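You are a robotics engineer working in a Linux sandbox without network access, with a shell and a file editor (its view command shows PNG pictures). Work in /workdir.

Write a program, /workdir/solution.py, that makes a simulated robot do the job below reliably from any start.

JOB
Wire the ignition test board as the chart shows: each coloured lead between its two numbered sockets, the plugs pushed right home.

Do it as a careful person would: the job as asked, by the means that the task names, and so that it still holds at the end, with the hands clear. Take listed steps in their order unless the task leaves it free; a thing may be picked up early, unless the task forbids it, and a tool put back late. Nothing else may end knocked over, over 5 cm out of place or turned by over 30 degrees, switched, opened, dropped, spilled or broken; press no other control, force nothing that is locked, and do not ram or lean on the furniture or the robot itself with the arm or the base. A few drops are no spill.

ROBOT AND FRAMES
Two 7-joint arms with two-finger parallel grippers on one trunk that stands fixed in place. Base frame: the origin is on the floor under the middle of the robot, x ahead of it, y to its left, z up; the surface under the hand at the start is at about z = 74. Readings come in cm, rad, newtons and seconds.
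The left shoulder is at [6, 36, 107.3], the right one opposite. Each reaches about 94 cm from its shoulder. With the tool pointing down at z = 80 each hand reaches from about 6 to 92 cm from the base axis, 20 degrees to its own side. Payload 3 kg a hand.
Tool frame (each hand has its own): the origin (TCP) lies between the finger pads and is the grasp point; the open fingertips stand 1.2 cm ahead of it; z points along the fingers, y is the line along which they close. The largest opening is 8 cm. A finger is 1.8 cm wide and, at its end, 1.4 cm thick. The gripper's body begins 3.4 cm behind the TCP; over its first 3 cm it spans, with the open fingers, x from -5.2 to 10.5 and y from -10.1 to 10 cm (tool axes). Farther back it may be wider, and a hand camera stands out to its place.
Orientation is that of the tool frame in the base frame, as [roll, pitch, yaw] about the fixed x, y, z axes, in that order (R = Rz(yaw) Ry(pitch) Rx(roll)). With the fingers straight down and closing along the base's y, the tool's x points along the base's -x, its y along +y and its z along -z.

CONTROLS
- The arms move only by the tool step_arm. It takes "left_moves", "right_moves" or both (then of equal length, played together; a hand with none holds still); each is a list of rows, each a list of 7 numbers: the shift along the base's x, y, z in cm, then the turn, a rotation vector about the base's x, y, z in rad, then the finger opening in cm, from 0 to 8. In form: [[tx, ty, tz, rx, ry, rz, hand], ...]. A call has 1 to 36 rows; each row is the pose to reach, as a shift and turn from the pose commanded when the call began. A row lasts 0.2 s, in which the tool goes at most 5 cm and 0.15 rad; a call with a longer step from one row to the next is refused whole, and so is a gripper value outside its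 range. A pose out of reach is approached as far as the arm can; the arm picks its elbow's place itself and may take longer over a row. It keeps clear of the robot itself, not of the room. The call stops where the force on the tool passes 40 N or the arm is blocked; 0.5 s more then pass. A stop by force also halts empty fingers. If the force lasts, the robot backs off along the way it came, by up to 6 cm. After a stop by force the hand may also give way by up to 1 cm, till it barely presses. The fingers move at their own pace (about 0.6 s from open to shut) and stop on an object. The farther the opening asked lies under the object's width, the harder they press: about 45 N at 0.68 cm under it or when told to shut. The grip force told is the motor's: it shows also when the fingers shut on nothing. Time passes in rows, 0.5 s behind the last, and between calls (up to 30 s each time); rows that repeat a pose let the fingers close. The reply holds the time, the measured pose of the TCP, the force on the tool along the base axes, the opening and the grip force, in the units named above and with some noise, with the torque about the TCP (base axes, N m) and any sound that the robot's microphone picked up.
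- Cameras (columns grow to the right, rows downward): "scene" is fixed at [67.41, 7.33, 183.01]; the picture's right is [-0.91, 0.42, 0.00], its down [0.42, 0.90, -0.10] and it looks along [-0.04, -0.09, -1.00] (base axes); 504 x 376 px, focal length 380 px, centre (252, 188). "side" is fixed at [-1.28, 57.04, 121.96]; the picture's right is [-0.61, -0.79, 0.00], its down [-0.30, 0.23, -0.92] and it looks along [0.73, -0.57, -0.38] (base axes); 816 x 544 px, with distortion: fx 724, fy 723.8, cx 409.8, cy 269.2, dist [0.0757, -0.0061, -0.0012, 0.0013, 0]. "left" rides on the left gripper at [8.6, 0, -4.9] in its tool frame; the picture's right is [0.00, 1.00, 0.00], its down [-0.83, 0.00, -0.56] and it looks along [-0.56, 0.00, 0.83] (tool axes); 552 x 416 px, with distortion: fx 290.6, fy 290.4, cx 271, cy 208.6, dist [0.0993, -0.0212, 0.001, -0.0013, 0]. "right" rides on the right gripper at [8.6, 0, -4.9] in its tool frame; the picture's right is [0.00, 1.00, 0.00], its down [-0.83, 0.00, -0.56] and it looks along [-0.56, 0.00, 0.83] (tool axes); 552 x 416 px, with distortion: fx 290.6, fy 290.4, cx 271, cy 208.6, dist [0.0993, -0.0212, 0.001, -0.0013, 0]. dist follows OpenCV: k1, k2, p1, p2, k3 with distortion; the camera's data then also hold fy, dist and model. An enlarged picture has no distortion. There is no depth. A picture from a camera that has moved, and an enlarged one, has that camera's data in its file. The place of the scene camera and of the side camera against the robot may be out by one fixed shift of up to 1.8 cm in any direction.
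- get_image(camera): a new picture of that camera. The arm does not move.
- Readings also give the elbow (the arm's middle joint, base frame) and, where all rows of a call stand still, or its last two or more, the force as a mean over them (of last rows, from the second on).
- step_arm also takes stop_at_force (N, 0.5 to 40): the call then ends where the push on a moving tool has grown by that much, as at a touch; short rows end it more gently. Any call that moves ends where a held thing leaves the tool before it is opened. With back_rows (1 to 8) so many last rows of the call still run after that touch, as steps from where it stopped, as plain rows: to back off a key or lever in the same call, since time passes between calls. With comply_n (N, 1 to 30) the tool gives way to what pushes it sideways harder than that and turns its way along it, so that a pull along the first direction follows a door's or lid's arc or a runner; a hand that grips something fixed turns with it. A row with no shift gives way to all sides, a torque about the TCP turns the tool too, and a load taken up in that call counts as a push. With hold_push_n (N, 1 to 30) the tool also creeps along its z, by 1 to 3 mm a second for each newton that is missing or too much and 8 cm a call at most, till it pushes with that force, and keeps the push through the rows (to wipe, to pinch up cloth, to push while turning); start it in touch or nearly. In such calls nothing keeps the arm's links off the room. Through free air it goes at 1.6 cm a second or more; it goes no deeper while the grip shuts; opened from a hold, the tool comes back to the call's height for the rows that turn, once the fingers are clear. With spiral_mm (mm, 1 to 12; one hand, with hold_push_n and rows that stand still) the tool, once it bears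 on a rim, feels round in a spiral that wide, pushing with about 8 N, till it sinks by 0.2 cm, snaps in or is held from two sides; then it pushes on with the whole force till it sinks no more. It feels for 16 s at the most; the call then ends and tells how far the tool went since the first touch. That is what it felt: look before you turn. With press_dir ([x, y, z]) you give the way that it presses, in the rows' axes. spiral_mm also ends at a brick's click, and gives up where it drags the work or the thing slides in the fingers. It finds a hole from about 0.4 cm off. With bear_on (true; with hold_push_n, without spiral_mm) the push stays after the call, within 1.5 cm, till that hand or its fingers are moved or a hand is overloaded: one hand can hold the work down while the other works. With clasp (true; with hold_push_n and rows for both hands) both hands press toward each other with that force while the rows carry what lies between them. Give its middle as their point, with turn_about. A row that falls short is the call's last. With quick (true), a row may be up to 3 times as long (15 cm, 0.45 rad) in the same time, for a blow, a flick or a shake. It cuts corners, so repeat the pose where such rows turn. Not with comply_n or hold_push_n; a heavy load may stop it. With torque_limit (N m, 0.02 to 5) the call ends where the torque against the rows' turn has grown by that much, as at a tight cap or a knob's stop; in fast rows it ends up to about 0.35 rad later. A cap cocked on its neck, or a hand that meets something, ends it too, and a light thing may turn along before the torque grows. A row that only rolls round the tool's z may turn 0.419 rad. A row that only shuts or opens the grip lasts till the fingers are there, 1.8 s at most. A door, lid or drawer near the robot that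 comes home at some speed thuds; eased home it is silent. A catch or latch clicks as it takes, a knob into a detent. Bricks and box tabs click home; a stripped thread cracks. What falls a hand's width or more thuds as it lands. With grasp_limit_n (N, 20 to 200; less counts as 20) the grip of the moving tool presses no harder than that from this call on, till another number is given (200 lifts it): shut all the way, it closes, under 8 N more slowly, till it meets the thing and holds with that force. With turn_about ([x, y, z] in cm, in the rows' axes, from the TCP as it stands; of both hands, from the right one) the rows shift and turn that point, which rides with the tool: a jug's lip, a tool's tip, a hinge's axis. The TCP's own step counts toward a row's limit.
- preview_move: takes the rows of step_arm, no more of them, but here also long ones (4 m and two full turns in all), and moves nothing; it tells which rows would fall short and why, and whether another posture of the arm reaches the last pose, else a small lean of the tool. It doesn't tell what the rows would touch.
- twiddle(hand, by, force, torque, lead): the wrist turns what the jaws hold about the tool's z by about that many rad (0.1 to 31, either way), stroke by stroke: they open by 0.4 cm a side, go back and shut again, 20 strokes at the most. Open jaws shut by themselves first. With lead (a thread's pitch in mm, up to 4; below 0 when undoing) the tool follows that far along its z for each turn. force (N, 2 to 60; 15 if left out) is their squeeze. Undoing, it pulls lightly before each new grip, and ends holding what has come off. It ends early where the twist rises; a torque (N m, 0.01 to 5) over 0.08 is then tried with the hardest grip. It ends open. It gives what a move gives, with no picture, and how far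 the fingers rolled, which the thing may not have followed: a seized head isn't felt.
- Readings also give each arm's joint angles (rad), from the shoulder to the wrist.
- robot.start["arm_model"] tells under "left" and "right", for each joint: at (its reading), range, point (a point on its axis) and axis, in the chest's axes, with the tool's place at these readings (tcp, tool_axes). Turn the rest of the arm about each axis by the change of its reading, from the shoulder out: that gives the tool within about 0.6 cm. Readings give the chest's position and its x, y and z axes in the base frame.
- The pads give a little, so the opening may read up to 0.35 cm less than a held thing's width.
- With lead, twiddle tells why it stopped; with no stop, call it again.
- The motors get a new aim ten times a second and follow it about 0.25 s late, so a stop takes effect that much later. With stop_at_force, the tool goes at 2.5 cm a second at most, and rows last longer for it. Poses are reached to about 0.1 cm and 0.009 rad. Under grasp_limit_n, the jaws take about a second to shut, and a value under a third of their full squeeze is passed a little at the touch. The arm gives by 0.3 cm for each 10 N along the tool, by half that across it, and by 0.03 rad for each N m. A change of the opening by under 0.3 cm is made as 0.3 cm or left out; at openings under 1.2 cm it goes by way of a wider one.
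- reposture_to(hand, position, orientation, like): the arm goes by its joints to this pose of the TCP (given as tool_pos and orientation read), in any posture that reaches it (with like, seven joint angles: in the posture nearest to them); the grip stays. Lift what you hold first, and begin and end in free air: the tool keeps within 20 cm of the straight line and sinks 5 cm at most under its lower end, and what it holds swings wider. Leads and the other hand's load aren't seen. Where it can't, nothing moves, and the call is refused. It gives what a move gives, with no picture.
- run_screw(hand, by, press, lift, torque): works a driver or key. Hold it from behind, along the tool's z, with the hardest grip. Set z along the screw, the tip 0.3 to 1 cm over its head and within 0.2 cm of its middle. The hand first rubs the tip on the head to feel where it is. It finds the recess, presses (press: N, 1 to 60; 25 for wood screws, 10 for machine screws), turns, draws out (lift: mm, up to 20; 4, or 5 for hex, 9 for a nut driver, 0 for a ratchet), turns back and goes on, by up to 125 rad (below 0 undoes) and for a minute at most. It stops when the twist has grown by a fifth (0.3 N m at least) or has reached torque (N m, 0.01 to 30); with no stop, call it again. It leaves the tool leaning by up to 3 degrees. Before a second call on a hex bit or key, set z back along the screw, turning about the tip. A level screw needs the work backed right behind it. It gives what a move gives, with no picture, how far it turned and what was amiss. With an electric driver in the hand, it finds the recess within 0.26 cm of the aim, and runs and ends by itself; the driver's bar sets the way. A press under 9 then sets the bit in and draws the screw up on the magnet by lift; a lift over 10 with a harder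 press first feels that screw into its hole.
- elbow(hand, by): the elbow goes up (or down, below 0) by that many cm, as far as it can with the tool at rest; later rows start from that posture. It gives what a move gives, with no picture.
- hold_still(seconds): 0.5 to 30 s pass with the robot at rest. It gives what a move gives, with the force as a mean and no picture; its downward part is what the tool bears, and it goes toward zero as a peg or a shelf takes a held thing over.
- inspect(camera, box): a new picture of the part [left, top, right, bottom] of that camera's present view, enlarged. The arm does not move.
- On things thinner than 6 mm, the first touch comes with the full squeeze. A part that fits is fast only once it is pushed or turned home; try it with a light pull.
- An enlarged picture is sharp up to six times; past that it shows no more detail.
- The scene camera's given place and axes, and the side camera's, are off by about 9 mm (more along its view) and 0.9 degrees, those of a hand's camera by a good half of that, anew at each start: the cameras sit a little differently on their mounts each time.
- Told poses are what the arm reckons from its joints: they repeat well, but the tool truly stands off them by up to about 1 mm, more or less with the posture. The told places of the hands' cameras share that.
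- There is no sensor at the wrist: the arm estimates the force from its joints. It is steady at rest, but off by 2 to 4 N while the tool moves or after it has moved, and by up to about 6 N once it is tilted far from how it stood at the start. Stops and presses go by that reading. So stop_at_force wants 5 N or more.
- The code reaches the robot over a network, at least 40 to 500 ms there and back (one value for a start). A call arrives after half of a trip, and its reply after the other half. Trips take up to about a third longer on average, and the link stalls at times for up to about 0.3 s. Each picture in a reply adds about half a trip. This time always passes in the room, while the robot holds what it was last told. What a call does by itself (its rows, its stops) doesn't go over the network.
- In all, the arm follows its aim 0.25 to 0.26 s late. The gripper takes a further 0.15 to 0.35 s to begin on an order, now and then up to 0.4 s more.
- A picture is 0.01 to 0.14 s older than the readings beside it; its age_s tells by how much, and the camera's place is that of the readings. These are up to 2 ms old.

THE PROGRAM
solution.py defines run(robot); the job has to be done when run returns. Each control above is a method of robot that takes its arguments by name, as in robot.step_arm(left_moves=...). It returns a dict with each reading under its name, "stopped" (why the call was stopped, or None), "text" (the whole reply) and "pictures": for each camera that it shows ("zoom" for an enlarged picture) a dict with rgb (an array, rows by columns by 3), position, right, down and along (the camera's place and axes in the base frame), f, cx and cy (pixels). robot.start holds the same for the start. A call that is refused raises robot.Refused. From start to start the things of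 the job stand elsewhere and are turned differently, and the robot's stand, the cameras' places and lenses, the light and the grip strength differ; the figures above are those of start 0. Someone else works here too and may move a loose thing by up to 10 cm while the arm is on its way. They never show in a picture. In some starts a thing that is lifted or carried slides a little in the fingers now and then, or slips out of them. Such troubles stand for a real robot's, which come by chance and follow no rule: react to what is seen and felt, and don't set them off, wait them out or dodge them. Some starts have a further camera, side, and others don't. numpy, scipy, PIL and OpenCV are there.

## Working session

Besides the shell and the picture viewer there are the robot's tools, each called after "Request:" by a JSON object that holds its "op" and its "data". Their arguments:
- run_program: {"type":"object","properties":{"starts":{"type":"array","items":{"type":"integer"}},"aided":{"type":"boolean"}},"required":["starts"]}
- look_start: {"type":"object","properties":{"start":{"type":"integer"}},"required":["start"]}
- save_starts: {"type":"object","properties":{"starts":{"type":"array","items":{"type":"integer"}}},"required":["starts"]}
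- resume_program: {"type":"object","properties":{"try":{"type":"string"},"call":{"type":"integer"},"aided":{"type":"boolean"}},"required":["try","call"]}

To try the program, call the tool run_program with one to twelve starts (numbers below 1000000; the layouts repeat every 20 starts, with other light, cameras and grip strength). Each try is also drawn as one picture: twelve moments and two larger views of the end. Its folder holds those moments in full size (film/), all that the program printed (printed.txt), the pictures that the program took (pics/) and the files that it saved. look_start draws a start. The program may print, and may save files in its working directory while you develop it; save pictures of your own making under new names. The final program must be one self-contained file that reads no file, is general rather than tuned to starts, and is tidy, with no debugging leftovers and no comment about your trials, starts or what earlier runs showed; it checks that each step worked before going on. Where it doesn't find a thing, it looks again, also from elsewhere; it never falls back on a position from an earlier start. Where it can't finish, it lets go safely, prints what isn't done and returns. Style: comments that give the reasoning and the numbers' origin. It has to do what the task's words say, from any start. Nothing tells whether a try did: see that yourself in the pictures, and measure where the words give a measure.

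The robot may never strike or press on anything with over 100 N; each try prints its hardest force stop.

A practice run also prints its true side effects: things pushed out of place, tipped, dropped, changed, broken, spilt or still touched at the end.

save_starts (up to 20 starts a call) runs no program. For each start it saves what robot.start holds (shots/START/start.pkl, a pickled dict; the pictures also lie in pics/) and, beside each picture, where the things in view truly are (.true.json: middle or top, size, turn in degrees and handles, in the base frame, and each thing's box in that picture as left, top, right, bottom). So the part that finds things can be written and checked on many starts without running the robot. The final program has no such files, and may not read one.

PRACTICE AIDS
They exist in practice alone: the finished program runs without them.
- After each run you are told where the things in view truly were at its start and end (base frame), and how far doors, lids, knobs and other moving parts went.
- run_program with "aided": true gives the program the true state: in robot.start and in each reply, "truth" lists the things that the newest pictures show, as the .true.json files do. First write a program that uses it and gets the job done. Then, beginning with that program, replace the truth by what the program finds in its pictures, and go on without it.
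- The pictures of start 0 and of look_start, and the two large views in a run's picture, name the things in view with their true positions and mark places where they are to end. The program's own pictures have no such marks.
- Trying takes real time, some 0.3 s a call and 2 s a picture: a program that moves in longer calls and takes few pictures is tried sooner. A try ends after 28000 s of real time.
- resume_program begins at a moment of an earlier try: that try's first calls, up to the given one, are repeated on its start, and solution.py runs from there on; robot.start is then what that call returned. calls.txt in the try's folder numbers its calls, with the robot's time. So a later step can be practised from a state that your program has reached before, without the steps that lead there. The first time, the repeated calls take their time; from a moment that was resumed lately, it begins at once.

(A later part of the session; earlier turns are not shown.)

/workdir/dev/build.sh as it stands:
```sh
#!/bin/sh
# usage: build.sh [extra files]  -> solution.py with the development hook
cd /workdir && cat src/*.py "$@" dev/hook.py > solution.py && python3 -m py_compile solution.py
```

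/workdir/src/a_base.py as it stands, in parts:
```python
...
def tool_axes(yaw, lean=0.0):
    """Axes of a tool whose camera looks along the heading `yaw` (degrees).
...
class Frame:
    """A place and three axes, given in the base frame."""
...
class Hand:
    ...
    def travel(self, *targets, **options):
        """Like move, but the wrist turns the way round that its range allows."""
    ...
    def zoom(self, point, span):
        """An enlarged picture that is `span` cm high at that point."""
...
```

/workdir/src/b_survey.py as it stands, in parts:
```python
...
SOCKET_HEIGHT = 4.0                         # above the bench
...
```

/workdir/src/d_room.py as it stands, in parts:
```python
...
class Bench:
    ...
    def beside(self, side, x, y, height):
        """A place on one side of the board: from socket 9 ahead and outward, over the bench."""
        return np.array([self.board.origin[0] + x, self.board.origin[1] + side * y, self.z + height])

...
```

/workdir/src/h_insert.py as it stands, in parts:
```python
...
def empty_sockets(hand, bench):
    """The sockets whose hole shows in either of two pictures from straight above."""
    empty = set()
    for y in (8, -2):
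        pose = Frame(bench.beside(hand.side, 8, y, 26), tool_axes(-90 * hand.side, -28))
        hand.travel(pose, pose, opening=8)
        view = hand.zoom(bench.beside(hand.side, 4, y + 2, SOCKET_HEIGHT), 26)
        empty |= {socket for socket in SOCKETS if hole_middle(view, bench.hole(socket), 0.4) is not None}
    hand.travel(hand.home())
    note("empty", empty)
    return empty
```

```bash
cd /workdir; python3 - <<'E'
p='src/h_insert.py'; s=open(p).read()
s=s.replace('''    for y in (8, -2):
        pose = Frame(bench.beside(hand.side, 8, y, 26), tool_axes(-90 * hand.side, -28))
        hand.travel(pose, pose, opening=8)
        view = hand.zoom(bench.beside(hand.side, 4, y + 2, SOCKET_HEIGHT), 26)''','''    for x, y in ((9, 14), (7, 5)):
        pose = Frame(bench.beside(hand.side, x, y, 25), tool_axes(-90 * hand.side, -20))
        hand.travel(pose, pose, opening=8)
        view = hand.zoom(bench.beside(hand.side, 4, y - 3, SOCKET_HEIGHT), 26)''')
open(p,'w').write(s)
E
sh dev/build.sh; timeout 550 python3 dev/mock.py | grep -E "empty|^[0-9]"
```

```text
32 -14 889
   ('joint', 'empty_sockets') (0.0, 'right j1 [ 41. -30. 100.]')
55.5 8 879
55.5 -14 882
41 8 876
```

Request:
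{"op": "run_program", "data": {"starts": [0,1,3,4,5,6,7,9,11,12,13,15], "aided": true}}

```text
start 0: the program ran to its end; ended at 1636 s after 843 calls; force stops 0; side effects: none; picture: runs/013_start0/film.png
truly, at the start (base frame, cm): red lead middle [58.0, 31.9, 74.3]; red plug middle [52.7, 21.2, 74.6], turned 167.0 degrees; red plug middle [57.8, 20.2, 74.6], turned 167.0 degrees; blue lead middle [64.4, 32.2, 74.3]; blue plug middle [66.7, 20.6, 74.6], turned 24.0 degrees; blue plug middle [71.5, 22.7, 74.6], turned 25.0 degrees; white lead middle [78.9, 35.1, 74.3]; white plug middle [78.5, 23.2, 74.6], turned -170.0 degrees; white plug middle [83.6, 24.2, 74.6], turned 11.0 degrees; yellow lead middle [61.5, -42.6, 74.3]; yellow plug middle [55.6, -32.3, 74.6], turned -163.0 degrees; yellow plug middle [60.6, -30.8, 74.6], turned 17.0 degrees; green lead middle [69.4, -43.7, 74.3]; green plug middle [68.2, -32.0, 74.6], turned 173.0 degrees; green plug middle [73.4, -32.6, 74.6], turned -7.0 degrees; black lead middle [85.7, -42.6, 74.3]
truly, at the end (base frame, cm): red lead middle [62.0, 9.8, 79.7]; red plug middle [63.5, 11.4, 79.2], turned -105.0 degrees; red plug middle [55.5, -1.3, 79.2], turned 60.0 degrees; blue lead middle [55.6, 8.2, 79.7]; blue plug middle [59.8, 15.2, 75.6], turned 109.0 degrees; blue plug middle [62.7, -0.7, 76.5], turned -145.0 degrees; white lead middle [58.5, 12.2, 78.7]; white plug middle [63.5, 4.6, 79.2], turned 154.0 degrees; white plug middle [55.5, 9.7, 79.3], turned -146.0 degrees; yellow lead middle [64.2, -4.7, 80.6]; yellow plug middle [63.5, -18.0, 79.2], turned -5.0 degrees; yellow plug middle [55.5, 6.3, 79.2], turned -82.0 degrees; green lead middle [62.1, -14.0, 81.6]; green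 plug middle [55.5, -18.0, 79.2], turned -17.0 degrees; green plug middle [55.5, -8.2, 79.2], turned -154.0 degrees; black lead middle [64.5, -14.9, 83.5]

start 1: the program ran to its end; ended at 2989 s after 1373 calls; force stops 1, the hardest at 40 N; side effects: none; picture: runs/013_start1/film.png
truly, at the start (base frame, cm): red lead middle [32.9, 32.0, 74.3]; red plug middle [30.6, 20.5, 74.6], turned -179.0 degrees; red plug middle [35.8, 20.6, 74.6], turned 2.0 degrees; blue lead middle [45.4, 36.0, 74.3]; blue plug middle [39.3, 25.9, 74.6], turned 162.0 degrees; blue plug middle [44.2, 24.3, 74.6], turned 161.0 degrees; white lead middle [57.3, 35.4, 74.3]; white plug middle [54.9, 23.8, 74.6], turned -179.0 degrees; white plug middle [60.1, 23.9, 74.6], turned 1.0 degrees; yellow lead middle [29.6, -42.5, 74.3]; yellow plug middle [30.3, -30.7, 74.6], turned 164.0 degrees; yellow plug middle [35.3, -32.1, 74.6], turned -16.0 degrees; green lead middle [40.9, -43.7, 74.3]; green plug middle [41.9, -32.0, 74.6], turned 163.0 degrees; green plug middle [46.8, -33.5, 74.6], turned -17.0 degrees; black lead middle [51.3, -39.8, 74.3]
truly, at the end (base frame, cm): red lead middle [40.7, 1.9, 81.2]; red plug middle [38.6, 12.5, 79.2], turned -78.0 degrees; red plug middle [31.7, -0.9, 79.2], turned 137.0 degrees; blue lead middle [37.1, 0.0, 81.4]; blue plug middle [38.8, 9.1, 79.2], turned 117.0 degrees; blue plug middle [32.0, -4.3, 79.4], turned -69.0 degrees; white lead middle [38.3, 14.2, 79.2]; white plug middle [30.8, 10.2, 79.2], turned -153.0 degrees; white plug middle [39.2, 5.8, 79.2], turned -39.0 degrees; yellow lead middle [41.1, -3.6, 81.3]; yellow plug middle [41.1, -16.7, 79.2], turned 0.0 degrees; yellow plug middle [31.1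, 6.8, 79.2], turned -61.0 degrees; green lead middle [39.8, -13.5, 81.3]; green plug middle [33.1, -17.4, 79.2], turned -2.0 degrees; green plug middle [32.3, -7.6, 79.2], turned -158.0 degrees; black lead middle [34.9, -23.3, 78.2]

start 3: the program ran to its end; ended at 2354 s after 1246 calls; force stops 0; side effects: none; picture: runs/013_start3/film.png
truly, at the start (base frame, cm): red lead middle [38.4, 27.2, 74.3]; red plug middle [33.1, 16.7, 74.6], turned 166.0 degrees; red plug middle [38.2, 15.4, 74.6], turned -14.0 degrees; blue lead middle [48.7, 24.8, 74.3]; blue plug middle [48.9, 13.0, 74.6], turned -167.0 degrees; blue plug middle [53.9, 14.3, 74.6], turned -167.0 degrees; white lead middle [64.0, 27.9, 74.3]; white plug middle [58.1, 17.7, 74.6], turned 162.0 degrees; white plug middle [63.0, 16.1, 74.6], turned -17.0 degrees; yellow lead middle [34.1, -50.6, 74.3]; yellow plug middle [33.1, -38.9, 74.6], turned 172.0 degrees; yellow plug middle [38.3, -39.6, 74.6], turned -8.0 degrees; green lead middle [45.7, -52.6, 74.3]; green plug middle [48.1, -41.0, 74.6], turned 156.0 degrees; green plug middle [52.8, -43.1, 74.6], turned -24.0 degrees; black lead middle [64.8, -50.3, 74.3]
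truly, at the end (base frame, cm): red lead middle [45.8, -2.6, 80.9]; red plug middle [36.3, -8.2, 79.2], turned 122.0 degrees; red plug middle [44.4, 4.5, 79.2], turned -142.0 degrees; blue lead middle [46.4, -5.3, 80.1]; blue plug middle [44.3, 1.1, 79.2], turned -145.0 degrees; blue plug middle [36.2, -11.6, 79.2], turned -64.0 degrees; white lead middle [45.5, 5.7, 83.1]; white plug middle [36.4, 2.9, 79.2], turned -147.0 degrees; white plug middle [44.3, -2.3, 79.2], turned -84.0 degrees; yellow lead middle [44.3, -11.7, 81.6]; yellow plug middle [36.3, -0.5, 79.2], turned 46.0 degrees; yellow plug middle [44.1, -24.9, 79.2], turned -7.0 degrees; green lead middle [39.6, -20.7, 79.1]; green plug middle [36.1, -15.0, 79.2], turned 1.0 degrees; green plug middle [36.1, -24.8, 79.2], turned -19.0 degrees; black lead middle [37.5, -26.0, 79.2]

start 4: the program ran to its end; ended at 4141 s after 2022 calls; force stops 19, the hardest at 55 N; side effects: none; picture: runs/013_start4/film.png
truly, at the start (base frame, cm): red lead middle [49.0, 26.0, 74.3]; red plug middle [51.6, 14.5, 74.6], turned -155.0 degrees; red plug middle [56.3, 16.7, 74.6], turned 25.0 degrees; blue lead middle [65.2, 30.6, 74.3]; blue plug middle [62.6, 19.1, 74.6], turned 180.0 degrees; blue plug middle [67.8, 19.1, 74.6], turned 179.0 degrees; white lead middle [79.0, 31.1, 74.3]; white plug middle [72.4, 21.3, 74.6], turned 159.0 degrees; white plug middle [77.2, 19.4, 74.6], turned -21.0 degrees; yellow lead middle [50.1, -48.0, 74.3]; yellow plug middle [49.7, -36.2, 74.6], turned 169.0 degrees; yellow plug middle [54.8, -37.2, 74.6], turned -10.0 degrees; green lead middle [60.9, -46.3, 74.3]; green plug middle [62.0, -34.6, 74.6], turned 162.0 degrees; green plug middle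 [67.0, -36.2, 74.6], turned -18.0 degrees; black lead middle [77.2, -48.3, 74.3]
truly, at the end (base frame, cm): red lead middle [53.3, -4.7, 79.8]; red plug middle [60.0, -2.2, 79.2], turned -133.0 degrees; red plug middle [52.0, -15.0, 79.2], turned -110.0 degrees; blue lead middle [62.7, -13.4, 80.9]; blue plug middle [60.0, -5.5, 79.2], turned -143.0 degrees; blue plug middle [52.1, -18.4, 79.2], turned -168.0 degrees; white lead middle [60.7, -1.3, 80.4]; white plug middle [52.0, -3.9, 79.2], turned -168.0 degrees; white plug middle [60.0, -8.9, 79.2], turned -55.0 degrees; yellow lead middle [53.3, -30.5, 76.9]; yellow plug middle [60.0, -38.4, 74.6], turned 133.0 degrees; yellow plug middle [54.3, -29.1, 76.5], turned -89.0 degrees; green lead middle [56.9, -45.6, 77.7]; green plug middle [63.4, -38.2, 74.7], turned 127.0 degrees; green plug middle [59.6, -42.7, 75.0], turned 38.0 degrees; black lead middle [57.6, -40.9, 76.1]

start 5: the program ran to its end; ended at 1021 s after 520 calls; force stops 0; side effects: none; picture: runs/013_start5/film.png
truly, at the start (base frame, cm): red lead middle [41.1, 45.6, 74.3]; red plug middle [39.4, 34.0, 74.6], turned -175.0 degrees; red plug middle [44.6, 34.4, 74.6], turned 5.0 degrees; blue lead middle [51.9, 47.0, 74.3]; blue plug middle [48.6, 35.7, 74.6], turned 176.0 degrees; blue plug middle [53.8, 35.4, 74.6], turned -3.0 degrees; white lead middle [59.2, 44.8, 74.3]; white plug middle [59.5, 33.0, 74.6], turned -166.0 degrees; white plug middle [64.5, 34.3, 74.6], turned 14.0 degrees; yellow lead middle [38.0, -30.7, 74.3]; yellow plug middle [38.8, -18.9, 74.6], turned 164.0 degrees; yellow plug middle [43.7, -20.3, 74.6], turned -16.0 degrees; green lead middle [52.2, -32.9, 74.3]; green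 plug middle [51.3, -21.1, 74.6], turned 172.0 degrees; green plug middle [56.5, -21.9, 74.6], turned -8.0 degrees; black lead middle [69.0, -31.0, 74.3]
truly, at the end (base frame, cm): red lead middle [51.0, 17.5, 81.6]; red plug middle [41.5, 11.2, 79.2], turned 142.0 degrees; red plug middle [49.4, 24.1, 79.2], turned -138.0 degrees; blue lead middle [50.6, 13.7, 81.7]; blue plug middle [41.5, 7.8, 79.2], turned 175.0 degrees; blue plug middle [49.5, 20.7, 79.2], turned -145.0 degrees; white lead middle [49.7, 25.8, 84.1]; white plug middle [41.5, 22.4, 79.2], turned -140.0 degrees; white plug middle [49.5, 17.3, 79.2], turned 23.0 degrees; yellow lead middle [49.9, 8.7, 81.9]; yellow plug middle [41.5, 19.0, 79.2], turned 153.0 degrees; yellow plug middle [49.5, -5.3, 79.2], turned -8.0 degrees; green lead middle [45.5, 4.6, 81.6]; green plug middle [41.5, 4.5, 79.2], turned 99.0 degrees; green plug middle [41.6, -5.3, 79.2], turned -17.0 degrees; black lead middle [50.6, 5.4, 81.0]

start 6: the program ran to its end; ended at 2418 s after 1292 calls; force stops 0; side effects: none; picture: runs/013_start6/film.png
truly, at the start (base frame, cm): red lead middle [40.9, 41.4, 74.3]; red plug middle [42.6, 29.7, 74.6], turned -159.0 degrees; red plug middle [47.4, 31.6, 74.6], turned 21.0 degrees; blue lead middle [53.7, 41.6, 74.3]; blue plug middle [52.9, 29.8, 74.6], turned -172.0 degrees; blue plug middle [58.0, 30.6, 74.6], turned -172.0 degrees; white lead middle [65.3, 39.5, 74.3]; white plug middle [64.4, 27.7, 74.6], turned -172.0 degrees; white plug middle [69.5, 28.5, 74.6], turned 9.0 degrees; yellow lead middle [47.6, -35.8, 74.3]; yellow plug middle [42.2, -25.2, 74.6], turned 14.0 degrees; yellow plug middle [47.3, -24.1, 74.6], turned 12.0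 degrees; green lead middle [54.2, -37.2, 74.3]; green plug middle [52.1, -25.9, 74.6], turned -179.0 degrees; green plug middle [57.1, -25.5, 74.6], turned 178.0 degrees; black lead middle [62.4, -36.8, 74.3]
truly, at the end (base frame, cm): red lead middle [52.2, 11.1, 81.0]; red plug middle [42.8, 5.2, 79.2], turned 171.0 degrees; red plug middle [51.0, 17.8, 79.2], turned -142.0 degrees; blue lead middle [52.3, 8.9, 80.8]; blue plug middle [50.9, 14.4, 79.2], turned -140.0 degrees; blue plug middle [42.7, 1.8, 79.2], turned -30.0 degrees; white lead middle [52.9, 16.7, 81.8]; white plug middle [50.9, 11.0, 79.2], turned 140.0 degrees; white plug middle [43.0, 16.3, 79.2], turned -137.0 degrees; yellow lead middle [51.7, 1.5, 81.6]; yellow plug middle [50.5, -11.6, 79.2], turned -2.0 degrees; yellow plug middle [42.9, 12.8, 79.2], turned -105.0 degrees; green lead middle [49.9, -7.0, 81.3]; green plug middle [42.5, -11.4, 79.2], turned -33.0 degrees; green plug middle [42.6, -1.6, 79.2], turned -80.0 degrees; black lead middle [44.6, -18.1, 78.3]

start 7: the program ran to its end; ended at 3098 s after 1596 calls; force stops 4, the hardest at 52 N; side effects: none; picture: runs/013_start7/film.png
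truly, at the start (base frame, cm): red lead middle [31.8, 44.0, 74.4]; red plug middle [32.2, 31.8, 74.6], turned -171.0 degrees; red plug middle [35.7, 33.6, 74.6], turned -171.0 degrees; blue lead middle [38.7, 41.5, 74.3]; blue plug middle [43.2, 30.6, 74.6], turned 31.0 degrees; blue plug middle [47.5, 33.5, 74.6], turned 36.0 degrees; white lead middle [59.8, 44.0, 74.3]; white plug middle [56.0, 32.8, 74.6], turned 174.0 degrees; white plug middle [61.1, 32.2, 74.6], turned -6.0 degrees; yellow lead middle [34.6, -31.7, 74.3]; yellow plug middle [30.7, -20.5, 74.6], turned -174.0 degrees; yellow plug middle [35.9, -20.0, 74.6], turned 7.0 degrees; green lead middle [46.0, -33.4, 74.3]; green plug middle [42.8, -22.1, 74.6], turned -177.0 degrees; green plug middle [48.0, -21.8, 74.6], turned 3.0 degrees; black lead middle [53.4, -34.6, 74.3]
truly, at the end (base frame, cm): red lead middle [38.1, 30.6, 81.4]; red plug middle [34.4, 21.9, 79.3], turned -26.0 degrees; red plug middle [45.3, 32.4, 79.2], turned -102.0 degrees; blue lead middle [44.5, 22.0, 79.8]; blue plug middle [33.6, 18.6, 79.2], turned 147.0 degrees; blue plug middle [44.5, 29.1, 79.2], turned -156.0 degrees; white lead middle [39.4, 42.1, 77.2]; white plug middle [37.3, 33.4, 79.2], turned -121.0 degrees; white plug middle [38.2, 35.4, 76.9], turned -140.0 degrees; yellow lead middle [39.3, 17.2, 80.8]; yellow plug middle [38.2, 3.9, 79.2], turned -20.0 degrees; yellow plug middle [36.2, 29.3, 79.2], turned -73.0 degrees; green lead middle [38.9, 8.2, 81.6]; green plug middle [32.8, 15.3, 79.2], turned 30.0 degrees; green plug middle [30.4, 5.7, 79.2], turned -44.0 degrees; black lead middle [31.0, -1.1, 76.8]

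start 9: the program ran to its end; ended at 2863 s after 1638 calls; force stops 0; side effects: tb yellow a on the floor; tb yellow b on the floor; picture: runs/013_start9/film.png
truly, at the start (base frame, cm): red lead middle [42.5, 32.7, 74.2]; red plug middle [43.1, 20.9, 74.6], turned -164.0 degrees; red plug middle [48.1, 22.3, 74.6], turned 16.0 degrees; blue lead middle [60.1, 33.1, 74.3]; blue plug middle [54.4, 23.0, 74.6], turned 162.0 degrees; blue plug middle [59.2, 21.2, 74.6], turned 167.0 degrees; white lead middle [67.1, 38.2, 74.3]; white plug middle [65.5, 26.5, 74.6], turned 178.0 degrees; white plug middle [70.4, 26.9, 74.6], turned 7.0 degrees; yellow lead middle [49.3, -40.4, 74.3]; yellow plug middle [44.1, -29.9, 74.6], turned -166.0 degrees; yellow plug middle [49.1, -28.5, 74.6], turned -171.0 degrees; green lead middle [56.0, -41.9, 74.3]; green plug middle [58.4, -30.6, 74.6], turned 159.0 degrees; green plug middle [63.1, -32.4, 74.6], turned 154.0 degrees; black lead middle [74.2, -40.8, 74.3]
truly, at the end (base frame, cm): red lead middle [43.7, 6.5, 77.9]; red plug middle [45.4, -0.3, 79.2], turned 167.0 degrees; red plug middle [46.3, 16.4, 74.7], turned -18.0 degrees; blue lead middle [56.0, 1.7, 80.0]; blue plug middle [53.1, 9.4, 79.2], turned -151.0 degrees; blue plug middle [45.5, -3.7, 79.2], turned -102.0 degrees; white lead middle [51.1, 14.6, 79.2]; white plug middle [45.1, 10.9, 79.2], turned -138.0 degrees; white plug middle [53.2, 6.1, 79.2], turned -28.0 degrees; yellow lead middle [35.4, -46.7, 1.7]; yellow plug middle [28.4, -44.6, 0.6], turned 170.0 degrees; yellow plug middle [35.2, -30.8, 0.6], turned -155.0 degrees; green lead middle [46.1, -37.9, 75.2]; green plug middle [55.6, -41.0, 74.6], turned -68.0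 degrees; green plug middle [44.0, -48.4, 74.7], turned 141.0 degrees; black lead middle [76.2, -40.6, 74.3]

start 11: the program ran to its end; ended at 3167 s after 1612 calls; force stops 0; side effects: none; picture: runs/013_start11/film.png
truly, at the start (base frame, cm): red lead middle [42.9, 34.7, 74.3]; red plug middle [35.9, 25.4, 74.6], turned -23.0 degrees; red plug middle [40.5, 23.0, 74.6], turned -21.0 degrees; blue lead middle [47.2, 35.8, 74.3]; blue plug middle [44.8, 24.3, 74.6], turned -8.0 degrees; blue plug middle [49.5, 24.3, 74.6], turned 178.0 degrees; white lead middle [61.2, 34.4, 74.3]; white plug middle [59.3, 22.7, 74.6], turned -176.0 degrees; white plug middle [64.5, 23.1, 74.6], turned 4.0 degrees; yellow lead middle [35.2, -44.1, 74.3]; yellow plug middle [35.3, -32.3, 74.6], turned 167.0 degrees; yellow plug middle [40.3, -33.5, 74.6], turned -13.0 degrees; green lead middle [52.0, -40.1, 74.3]; green plug middle [48.8, -28.7, 74.6], turned 3.0 degrees; green plug middle [54.1, -28.5, 74.6], turned 180.0 degrees; black lead middle [57.5, -40.9, 74.3]
truly, at the end (base frame, cm): red lead middle [44.3, 17.8, 77.6]; red plug middle [47.0, 12.7, 77.0], turned 157.0 degrees; red plug middle [44.3, 12.9, 79.2], turned -165.0 degrees; blue lead middle [44.6, 6.9, 81.4]; blue plug middle [36.8, -3.4, 79.2], turned 128.0 degrees; blue plug middle [44.4, 9.5, 79.2], turned 24.0 degrees; white lead middle [44.3, 13.8, 79.4]; white plug middle [36.4, 11.0, 79.2], turned -131.0 degrees; white plug middle [44.5, 6.2, 79.2], turned 177.0 degrees; yellow lead middle [45.5, -3.2, 81.6]; yellow plug middle [45.2, -16.4, 79.2], turned 1.0 degrees; yellow plug middle [36.5, 7.6, 79.2], turned -144.0 degrees; green lead middle [44.4, -12.2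, 81.5]; green plug middle [36.9, -6.9, 79.2], turned 134.0 degrees; green plug middle [37.2, -16.7, 79.2], turned -4.0 degrees; black lead middle [31.6, -15.9, 70.0]

start 12: the program ran to its end; ended at 5025 s after 2600 calls; force stops 3, the hardest at 44 N; side effects: none; picture: runs/013_start12/film.png
truly, at the start (base frame, cm): red lead middle [35.2, 32.2, 74.3]; red plug middle [29.7, 21.7, 74.6], turned 165.0 degrees; red plug middle [34.7, 20.4, 74.6], turned -15.0 degrees; blue lead middle [43.9, 31.1, 74.3]; blue plug middle [40.2, 19.9, 74.6], turned 174.0 degrees; blue plug middle [45.3, 19.4, 74.6], turned 174.0 degrees; white lead middle [54.8, 28.7, 74.3]; white plug middle [54.1, 16.9, 74.6], turned -171.0 degrees; white plug middle [59.3, 17.7, 74.6], turned 10.0 degrees; yellow lead middle [36.2, -44.8, 74.3]; yellow plug middle [29.5, -35.1, 74.6], turned -158.0 degrees; yellow plug middle [34.3, -33.2, 74.6], turned 23.0 degrees; green lead middle [47.2, -44.4, 74.3]; green plug middle [43.4, -33.2, 74.6], turned -174.0 degrees; green plug middle [48.5, -32.7, 74.6], turned 6.0 degrees; black lead middle [54.8, -46.6, 74.3]
truly, at the end (base frame, cm): red lead middle [43.8, -1.0, 80.1]; red plug middle [41.5, 6.0, 79.2], turned -150.0 degrees; red plug middle [34.1, -7.1, 79.2], turned -95.0 degrees; blue lead middle [42.1, -6.9, 79.6]; blue plug middle [34.2, -10.5, 79.2], turned 115.0 degrees; blue plug middle [41.6, 2.6, 79.2], turned 120.0 degrees; white lead middle [36.9, 19.8, 75.0]; white plug middle [37.2, 22.1, 75.0], turned -95.0 degrees; white plug middle [41.6, 16.7, 74.6], turned -15.0 degrees; yellow lead middle [48.1, -13.6, 80.2]; yellow plug middle [42.9, -23.3, 79.2], turned 8.0 degrees; yellow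 plug middle [45.5, -16.0, 77.4], turned 37.0 degrees; green lead middle [41.7, -19.2, 81.5]; green plug middle [34.9, -23.7, 79.3], turned -3.0 degrees; green plug middle [34.4, -13.9, 79.2], turned -143.0 degrees; black lead middle [37.2, -34.0, 75.3]

start 13: the program ran to its end; ended at 2211 s after 1214 calls; force stops 13, the hardest at 103 N; side effects: none; picture: runs/013_start13/film.png
truly, at the start (base frame, cm): red lead middle [39.0, 29.3, 74.3]; red plug middle [38.0, 17.6, 74.6], turned -172.0 degrees; red plug middle [43.1, 18.3, 74.6], turned 8.0 degrees; blue lead middle [48.6, 29.1, 74.3]; blue plug middle [47.9, 17.3, 74.6], turned -171.0 degrees; blue plug middle [53.0, 18.1, 74.6], turned -171.0 degrees; white lead middle [64.0, 29.0, 74.3]; white plug middle [60.0, 17.9, 74.6], turned 173.0 degrees; white plug middle [65.1, 17.2, 74.6], turned -7.0 degrees; yellow lead middle [39.5, -44.3, 74.3]; yellow plug middle [34.3, -34.0, 74.6], turned -168.0 degrees; yellow plug middle [39.2, -32.3, 74.6], turned -168.0 degrees; green lead middle [42.9, -45.9, 74.3]; green plug middle [44.5, -33.7, 74.6], turned 173.0 degrees; green plug middle [48.7, -36.3, 74.6], turned 163.0 degrees; black lead middle [65.2, -45.4, 74.3]
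truly, at the end (base frame, cm): red lead middle [44.0, -7.2, 79.8]; red plug middle [41.5, 0.4, 79.2], turned -133.0 degrees; red plug middle [35.5, -13.3, 79.6], turned -20.0 degrees; blue lead middle [45.8, -10.0, 81.3]; blue plug middle [42.0, -2.9, 79.3], turned -137.0 degrees; blue plug middle [35.9, -16.7, 79.7], turned -149.0 degrees; white lead middle [41.4, -1.8, 82.1]; white plug middle [40.9, -8.9, 77.2], turned 38.0 degrees; white plug middle [33.9, -2.3, 79.6], turned -133.0 degrees; yellow lead middle [51.6, -21.7, 78.9]; yellow plug middle [45.7, -28.6, 80.1], turned -16.0 degrees; yellow plug middle [44.6, -24.2, 77.7], turned 5.0 degrees; green lead middle [43.5, -25.3, 80.8]; green plug middle [37.7, -29.7, 80.2], turned 10.0 degrees; green plug middle [36.4, -20.1, 79.8], turned -141.0 degrees; black lead middle [40.7, -28.2, 80.7]

start 15: the program ran to its end; ended at 4098 s after 1845 calls; force stops 1, the hardest at 40 N; side effects: none; picture: runs/013_start15/film.png
truly, at the start (base frame, cm): red lead middle [37.1, 23.2, 74.3]; red plug middle [36.0, 11.4, 74.6], turned -172.0 degrees; red plug middle [41.2, 12.1, 74.6], turned 8.0 degrees; blue lead middle [55.5, 23.1, 74.3]; blue plug middle [48.7, 13.4, 74.6], turned 157.0 degrees; blue plug middle [53.5, 11.4, 74.6], turned -22.0 degrees; white lead middle [63.6, 24.2, 74.3]; white plug middle [59.3, 13.1, 74.6], turned 171.0 degrees; white plug middle [64.4, 12.4, 74.6], turned -9.0 degrees; yellow lead middle [40.8, -54.1, 74.3]; yellow plug middle [35.8, -43.4, 74.6], turned -167.0 degrees; yellow plug middle [40.8, -42.2, 74.6], turned 13.0 degrees; green lead middle [50.3, -50.3, 74.3]; green plug middle [45.8, -39.4, 74.6], turned -170.0 degrees; green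 plug middle [50.9, -38.5, 74.6], turned 10.0 degrees; black lead middle [64.0, -50.8, 74.3]
truly, at the end (base frame, cm): red lead middle [43.9, -2.7, 81.5]; red plug middle [43.1, 1.6, 79.2], turned 101.0 degrees; red plug middle [35.4, -11.4, 79.2], turned -30.0 degrees; blue lead middle [44.1, -10.3, 80.6]; blue plug middle [43.2, -1.8, 79.2], turned 120.0 degrees; blue plug middle [35.5, -14.8, 79.2], turned 82.0 degrees; white lead middle [43.2, 1.7, 80.0]; white plug middle [35.1, -0.3, 79.2], turned 178.0 degrees; white plug middle [43.2, -5.1, 79.2], turned -86.0 degrees; yellow lead middle [44.2, -13.6, 81.8]; yellow plug middle [35.2, -3.7, 79.2], turned 90.0 degrees; yellow plug middle [43.9, -27.7, 79.2], turned 0.0 degrees; green lead middle [42.2, -23.3, 81.7]; green plug middle [35.9, -28.0, 79.2], turned -20.0 degrees; green plug middle [35.6, -18.2, 79.2], turned -154.0 degrees; black lead middle [36.0, -29.6, 79.1]
```

```bash
cd /workdir; for s in 0 1 3 4 5 6 7 9 11 12 13 15; do echo "== $s"; grep -vE '^\[' runs/013_start$s/my.txt | cut -c1-110 | uniq -c | tail -n +2 | head -30; done
```

```text
== 0
      1 black lead: the black lead cannot be got at
      1 black lead: the fingers missed the black cord
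      1 blue lead: the plug in the hand is not blue
      1 Not done: no plug in sockets [1, 2, 9, 11]
      1 cpu 94.1
== 1
      1 green lead: the green plug is not where it was seen
      1 green lead: the other hand did not get the pin
      4 black lead: there is no room at socket 4 with the plug held like this
      1 black lead: the fingers missed the black plug
      1 black lead: there is no room at socket 4 with the plug held like this
      4 black lead: the black plug is not where it was seen
      1 red lead: the pin did not go into socket 1
      4 black lead: the black plug is not where it was seen
      2 black lead: the right hand cannot reach [ 34. -33.  79.]
      1 Not done: no plug in sockets [4]
      1 cpu 159.6
== 3
      1 green lead: the right hand cannot reach [ 31. -30.  79.]
      1 green lead: the right hand cannot reach [ 30. -30.  79.]
      3 black lead: there is no room at socket 4 with the plug held like this
      1 black lead: the fingers missed the black plug
      1 Not done: no plug in sockets [4]
      1 cpu 137.5
== 4
      1 yellow lead: right hand: stopped in row 5 (right hand): the force on the tool passed its limit at 43 N (the re
      1 yellow lead: the plug in socket 5 could not be taken
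      1 yellow lead: right hand: stopped in row 1 (right hand): the force on the tool passed its limit at 49 N (the re
      1 yellow lead: right hand: stopped in row 1 (right hand): the force on the tool passed its limit at 55 N (the re
      1 yellow lead: the yellow plug is not where it was seen
      1 yellow lead: something is under the fingers
      2 green lead: something is under the fingers
      1 green lead: the fingers missed the green cord
      1 green lead: right hand: stopped in row 1 (right hand): the force on the tool passed its limit at 40 N (the rea
      1 green lead: something is under the fingers
      1 green lead: right hand: stopped in row 15 (right hand): the force on the tool passed its limit at 40 N (the re
      2 green lead: something is under the fingers
      1 green lead: there is no room at socket 12 with the plug held like this
      1 black lead: the pin did not go into socket 11
      1 black lead: the black plug is not where it was seen
      1 black lead: the fingers missed the black cord
      2 black lead: something is under the fingers
      1 black lead: the fingers missed the black cord
      2 black lead: the black plug is not where it was seen
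      1 black lead: something is under the fingers
      1 black lead: the black plug is not where it was seen
      2 yellow lead: the pin did not meet the block
      1 yellow lead: the plug in socket 5 could not be taken
      2 yellow lead: something is under the fingers
      1 yellow lead: the yellow lead cannot be got at
      2 yellow lead: something is under the fingers
      1 yellow lead: the yellow lead cannot be got at
      2 black lead: something is under the fingers
      1 black lead: the fingers missed the black cord
      4 black lead: something is under the fingers
== 5
      1 All twelve plugs are home.
      1 cpu 58.0
== 6
      4 black lead: there is no room at socket 4 with the plug held like this
      1 black lead: the plug has turned too far in the fingers
      8 black lead: there is no room at socket 4 with the plug held like this
      1 black lead: the fingers missed the black plug
      6 black lead: there is no room at socket 4 with the plug held like this
      1 Not done: no plug in sockets [4]
      1 cpu 123.4
== 7
      2 red lead: the left hand cannot reach [27. 40. 79.]
      4 red lead: the left hand cannot reach [28. 41. 79.]
      5 white lead: something is under the fingers
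      1 white lead: the fingers missed the white cord
      4 white lead: something is under the fingers
      6 black lead: there is no room at socket 4 with the plug held like this
      2 red lead: the left hand cannot reach [28. 41. 79.]
      1 white lead: the fingers missed the white cord
      1 black lead: the fingers missed the black plug
      6 black lead: there is no room at socket 4 with the plug held like this
      1 white lead: left hand: stopped in row 4 (left hand): the force on the tool passed its limit at 52 N (the readi
      1 white lead: the fingers missed the white cord
      2 white lead: the white plug is not where it was seen
      1 white lead: left hand: stopped in row 21 (left hand): the force on the tool passed its limit at 40 N (the read
      1 white lead: the white plug is not where it was seen
      1 black lead: the plug in socket 11 could not be taken
      9 black lead: the black lead cannot be got at
      1 Not done: no plug in sockets [3, 4, 6, 11]
      1 cpu 169.1
== 9
      6 yellow lead: the left hand cannot reach [ 55. -25.  96.]
      1 yellow lead: the yellow lead cannot be got at
      7 green lead: the left hand cannot reach [ 55. -25.  96.]
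     10 black lead: the black lead cannot be got at
      2 green lead: the left hand cannot reach [ 55. -25.  96.]
      1 green lead: something is under the fingers
      1 green lead: the left hand cannot reach [ 55. -25.  96.]
      1 green lead: the fingers missed the green cord
      3 green lead: the left hand cannot reach [ 55. -25.  96.]
     10 black lead: the black lead cannot be got at
     10 yellow lead: the yellow lead cannot be got at
      6 green lead: something is under the fingers
      1 green lead: the left hand cannot reach [ 55. -25.  96.]
     10 black lead: the black lead cannot be got at
     10 yellow lead: the yellow lead cannot be got at
      1 Not done: no plug in sockets [1, 4, 5, 7, 10, 11, 12]
      1 cpu 223.3
== 11
      1 yellow lead: the plug could not be taken from behind
      1 yellow lead: right hand: stopped in row 9 (right hand): the arm was blocked; the commanded pose is now the mea
      1 yellow lead: right hand: stopped in row 2 (right hand): the arm was blocked; the commanded pose is now the mea
      1 black lead: the left hand cannot reach [ 46. -23.  96.]
      3 black lead: there is no room at socket 4 with the plug held like this
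      3 black lead: the fingers missed the black plug
      1 black lead: the left hand cannot reach [ 46. -23.  96.]
      1 black lead: there is no room at socket 4 with the plug held like this
      1 black lead: the fingers missed the black plug
      2 black lead: there is no room at socket 4 with the plug held like this
      1 black lead: the left hand cannot reach [ 46. -23.  96.]
      1 black lead: the fingers missed the black plug
      1 black lead: something is under the fingers
      2 black lead: right hand: stopped in row 5 (right hand): the held thing left the tool; the commanded pose is now
      1 black lead: there is no room at socket 4 with the plug held like this
      1 Not done: no plug in sockets [4, 8]
      1 cpu 175.9
== 12
      2 red lead: the left hand cannot reach [30. 22. 79.]
      5 white lead: the plug in the hand is not white
      3 black lead: there is no room at socket 4 with the plug held like this
      1 black lead: right hand: stopped in row 2 (right hand): the force on the tool passed its limit at 40 N (the rea
      2 black lead: the pin did not go into socket 11
      1 black lead: the black lead cannot be got at
      2 white lead: the plug in the hand is not white
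      1 white lead: the plug in socket 6 could not be taken
      1 white lead: left hand: stopped in row 27 (left hand): the force on the tool passed its limit at 40 N (the read
      1 white lead: the pin did not go into socket 6
      1 white lead: the fingers missed the white cord
      1 white lead: the plug in the hand is not white
      2 white lead: something is under the fingers
      4 black lead: the pin did not go into socket 11
      1 black lead: the black lead cannot be got at
      2 black lead: the pin did not go into socket 11
      1 black lead: the black lead cannot be got at
      1 black lead: the pin did not meet the block
      1 white lead: the pin did not go into socket 6
      1 white lead: the fingers missed the white cord
      1 white lead: the pin did not go into socket 6
      1 white lead: the plug in the hand is not white
      2 white lead: the pin did not go into socket 6
      1 white lead: the plug in the hand is not white
      2 black lead: the pin did not go into socket 11
      1 black lead: the black lead cannot be got at
      1 black lead: the pin did not go into socket 11
      1 black lead: something is under the fingers
      3 black lead: the pin did not go into socket 11
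      1 Not done: no plug in sockets [3, 4, 6, 11]
== 13
      2 white lead: something is under the fingers
      4 white lead: the plug in the hand is not white
      2 yellow lead: the fingers missed the yellow plug
      1 black lead: the fingers missed the black cord
      2 black lead: there is no room at socket 4 with the plug held like this
      1 black lead: the plug in socket 11 could not be taken
      1 black lead: right hand: stopped in row 20 (right hand): the force on the tool passed its limit at 44 N (the re
      1 black lead: right hand: stopped in row 1 (right hand): the force on the tool passed its limit at 40 N (the rea
      2 white lead: the pin did not meet the block
      1 white lead: the plug in socket 6 could not be taken
      1 white lead: left hand: stopped in row 14 (left hand): the held thing left the tool; the commanded pose is now 
      6 white lead: the white lead cannot be got at
      1 black lead: right hand: stopped in row 11 (right hand): the force on the tool passed its limit at 43 N (the re
     19 black lead: the black lead cannot be got at
      1 white lead: right hand: stopped in row 1 (right hand): the force on the tool passed its limit at 57 N (the rea
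      1 white lead: the white lead cannot be got at
      1 white lead: right hand: stopped in row 10 (right hand): the force on the tool passed its limit at 40 N (the re
      1 white lead: right hand: stopped in row 1 (right hand): the force on the tool passed its limit at 50 N (the rea
      1 white lead: right hand: stopped in row 1 (right hand): the force on the tool passed its limit at 55 N (the rea
      1 white lead: right hand: stopped in row 1 (right hand): the force on the tool passed its limit at 44 N (the rea
      1 white lead: right hand: stopped in row 1 (right hand): the force on the tool passed its limit at 45 N (the rea
      1 white lead: right hand: stopped in row 11 (right hand): the force on the tool passed its limit at 48 N (the re
      1 white lead: right hand: stopped in row 1 (right hand): the force on the tool passed its limit at 47 N (the rea
      1 white lead: right hand: stopped in row 10 (right hand): the force on the tool passed its limit at 40 N (the re
      1 Not done: no plug in sockets [3, 4, 6, 11]
      1 cpu 149.3
== 15
      1 white lead: the white lead cannot be got at
      1 white lead: the fingers missed the white cord
      4 white lead: the plug in the hand is not white
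      2 black lead: there is no room at socket 4 with the plug held like this
      7 white lead: the plug in the hand is not white
      3 black lead: there is no room at socket 4 with the plug held like this
      1 black lead: the fingers missed the black plug
      3 black lead: there is no room at socket 4 with the plug held like this
      1 black lead: the fingers missed the black plug
      1 Not done: no plug in sockets [4]
      1 cpu 202.3
```

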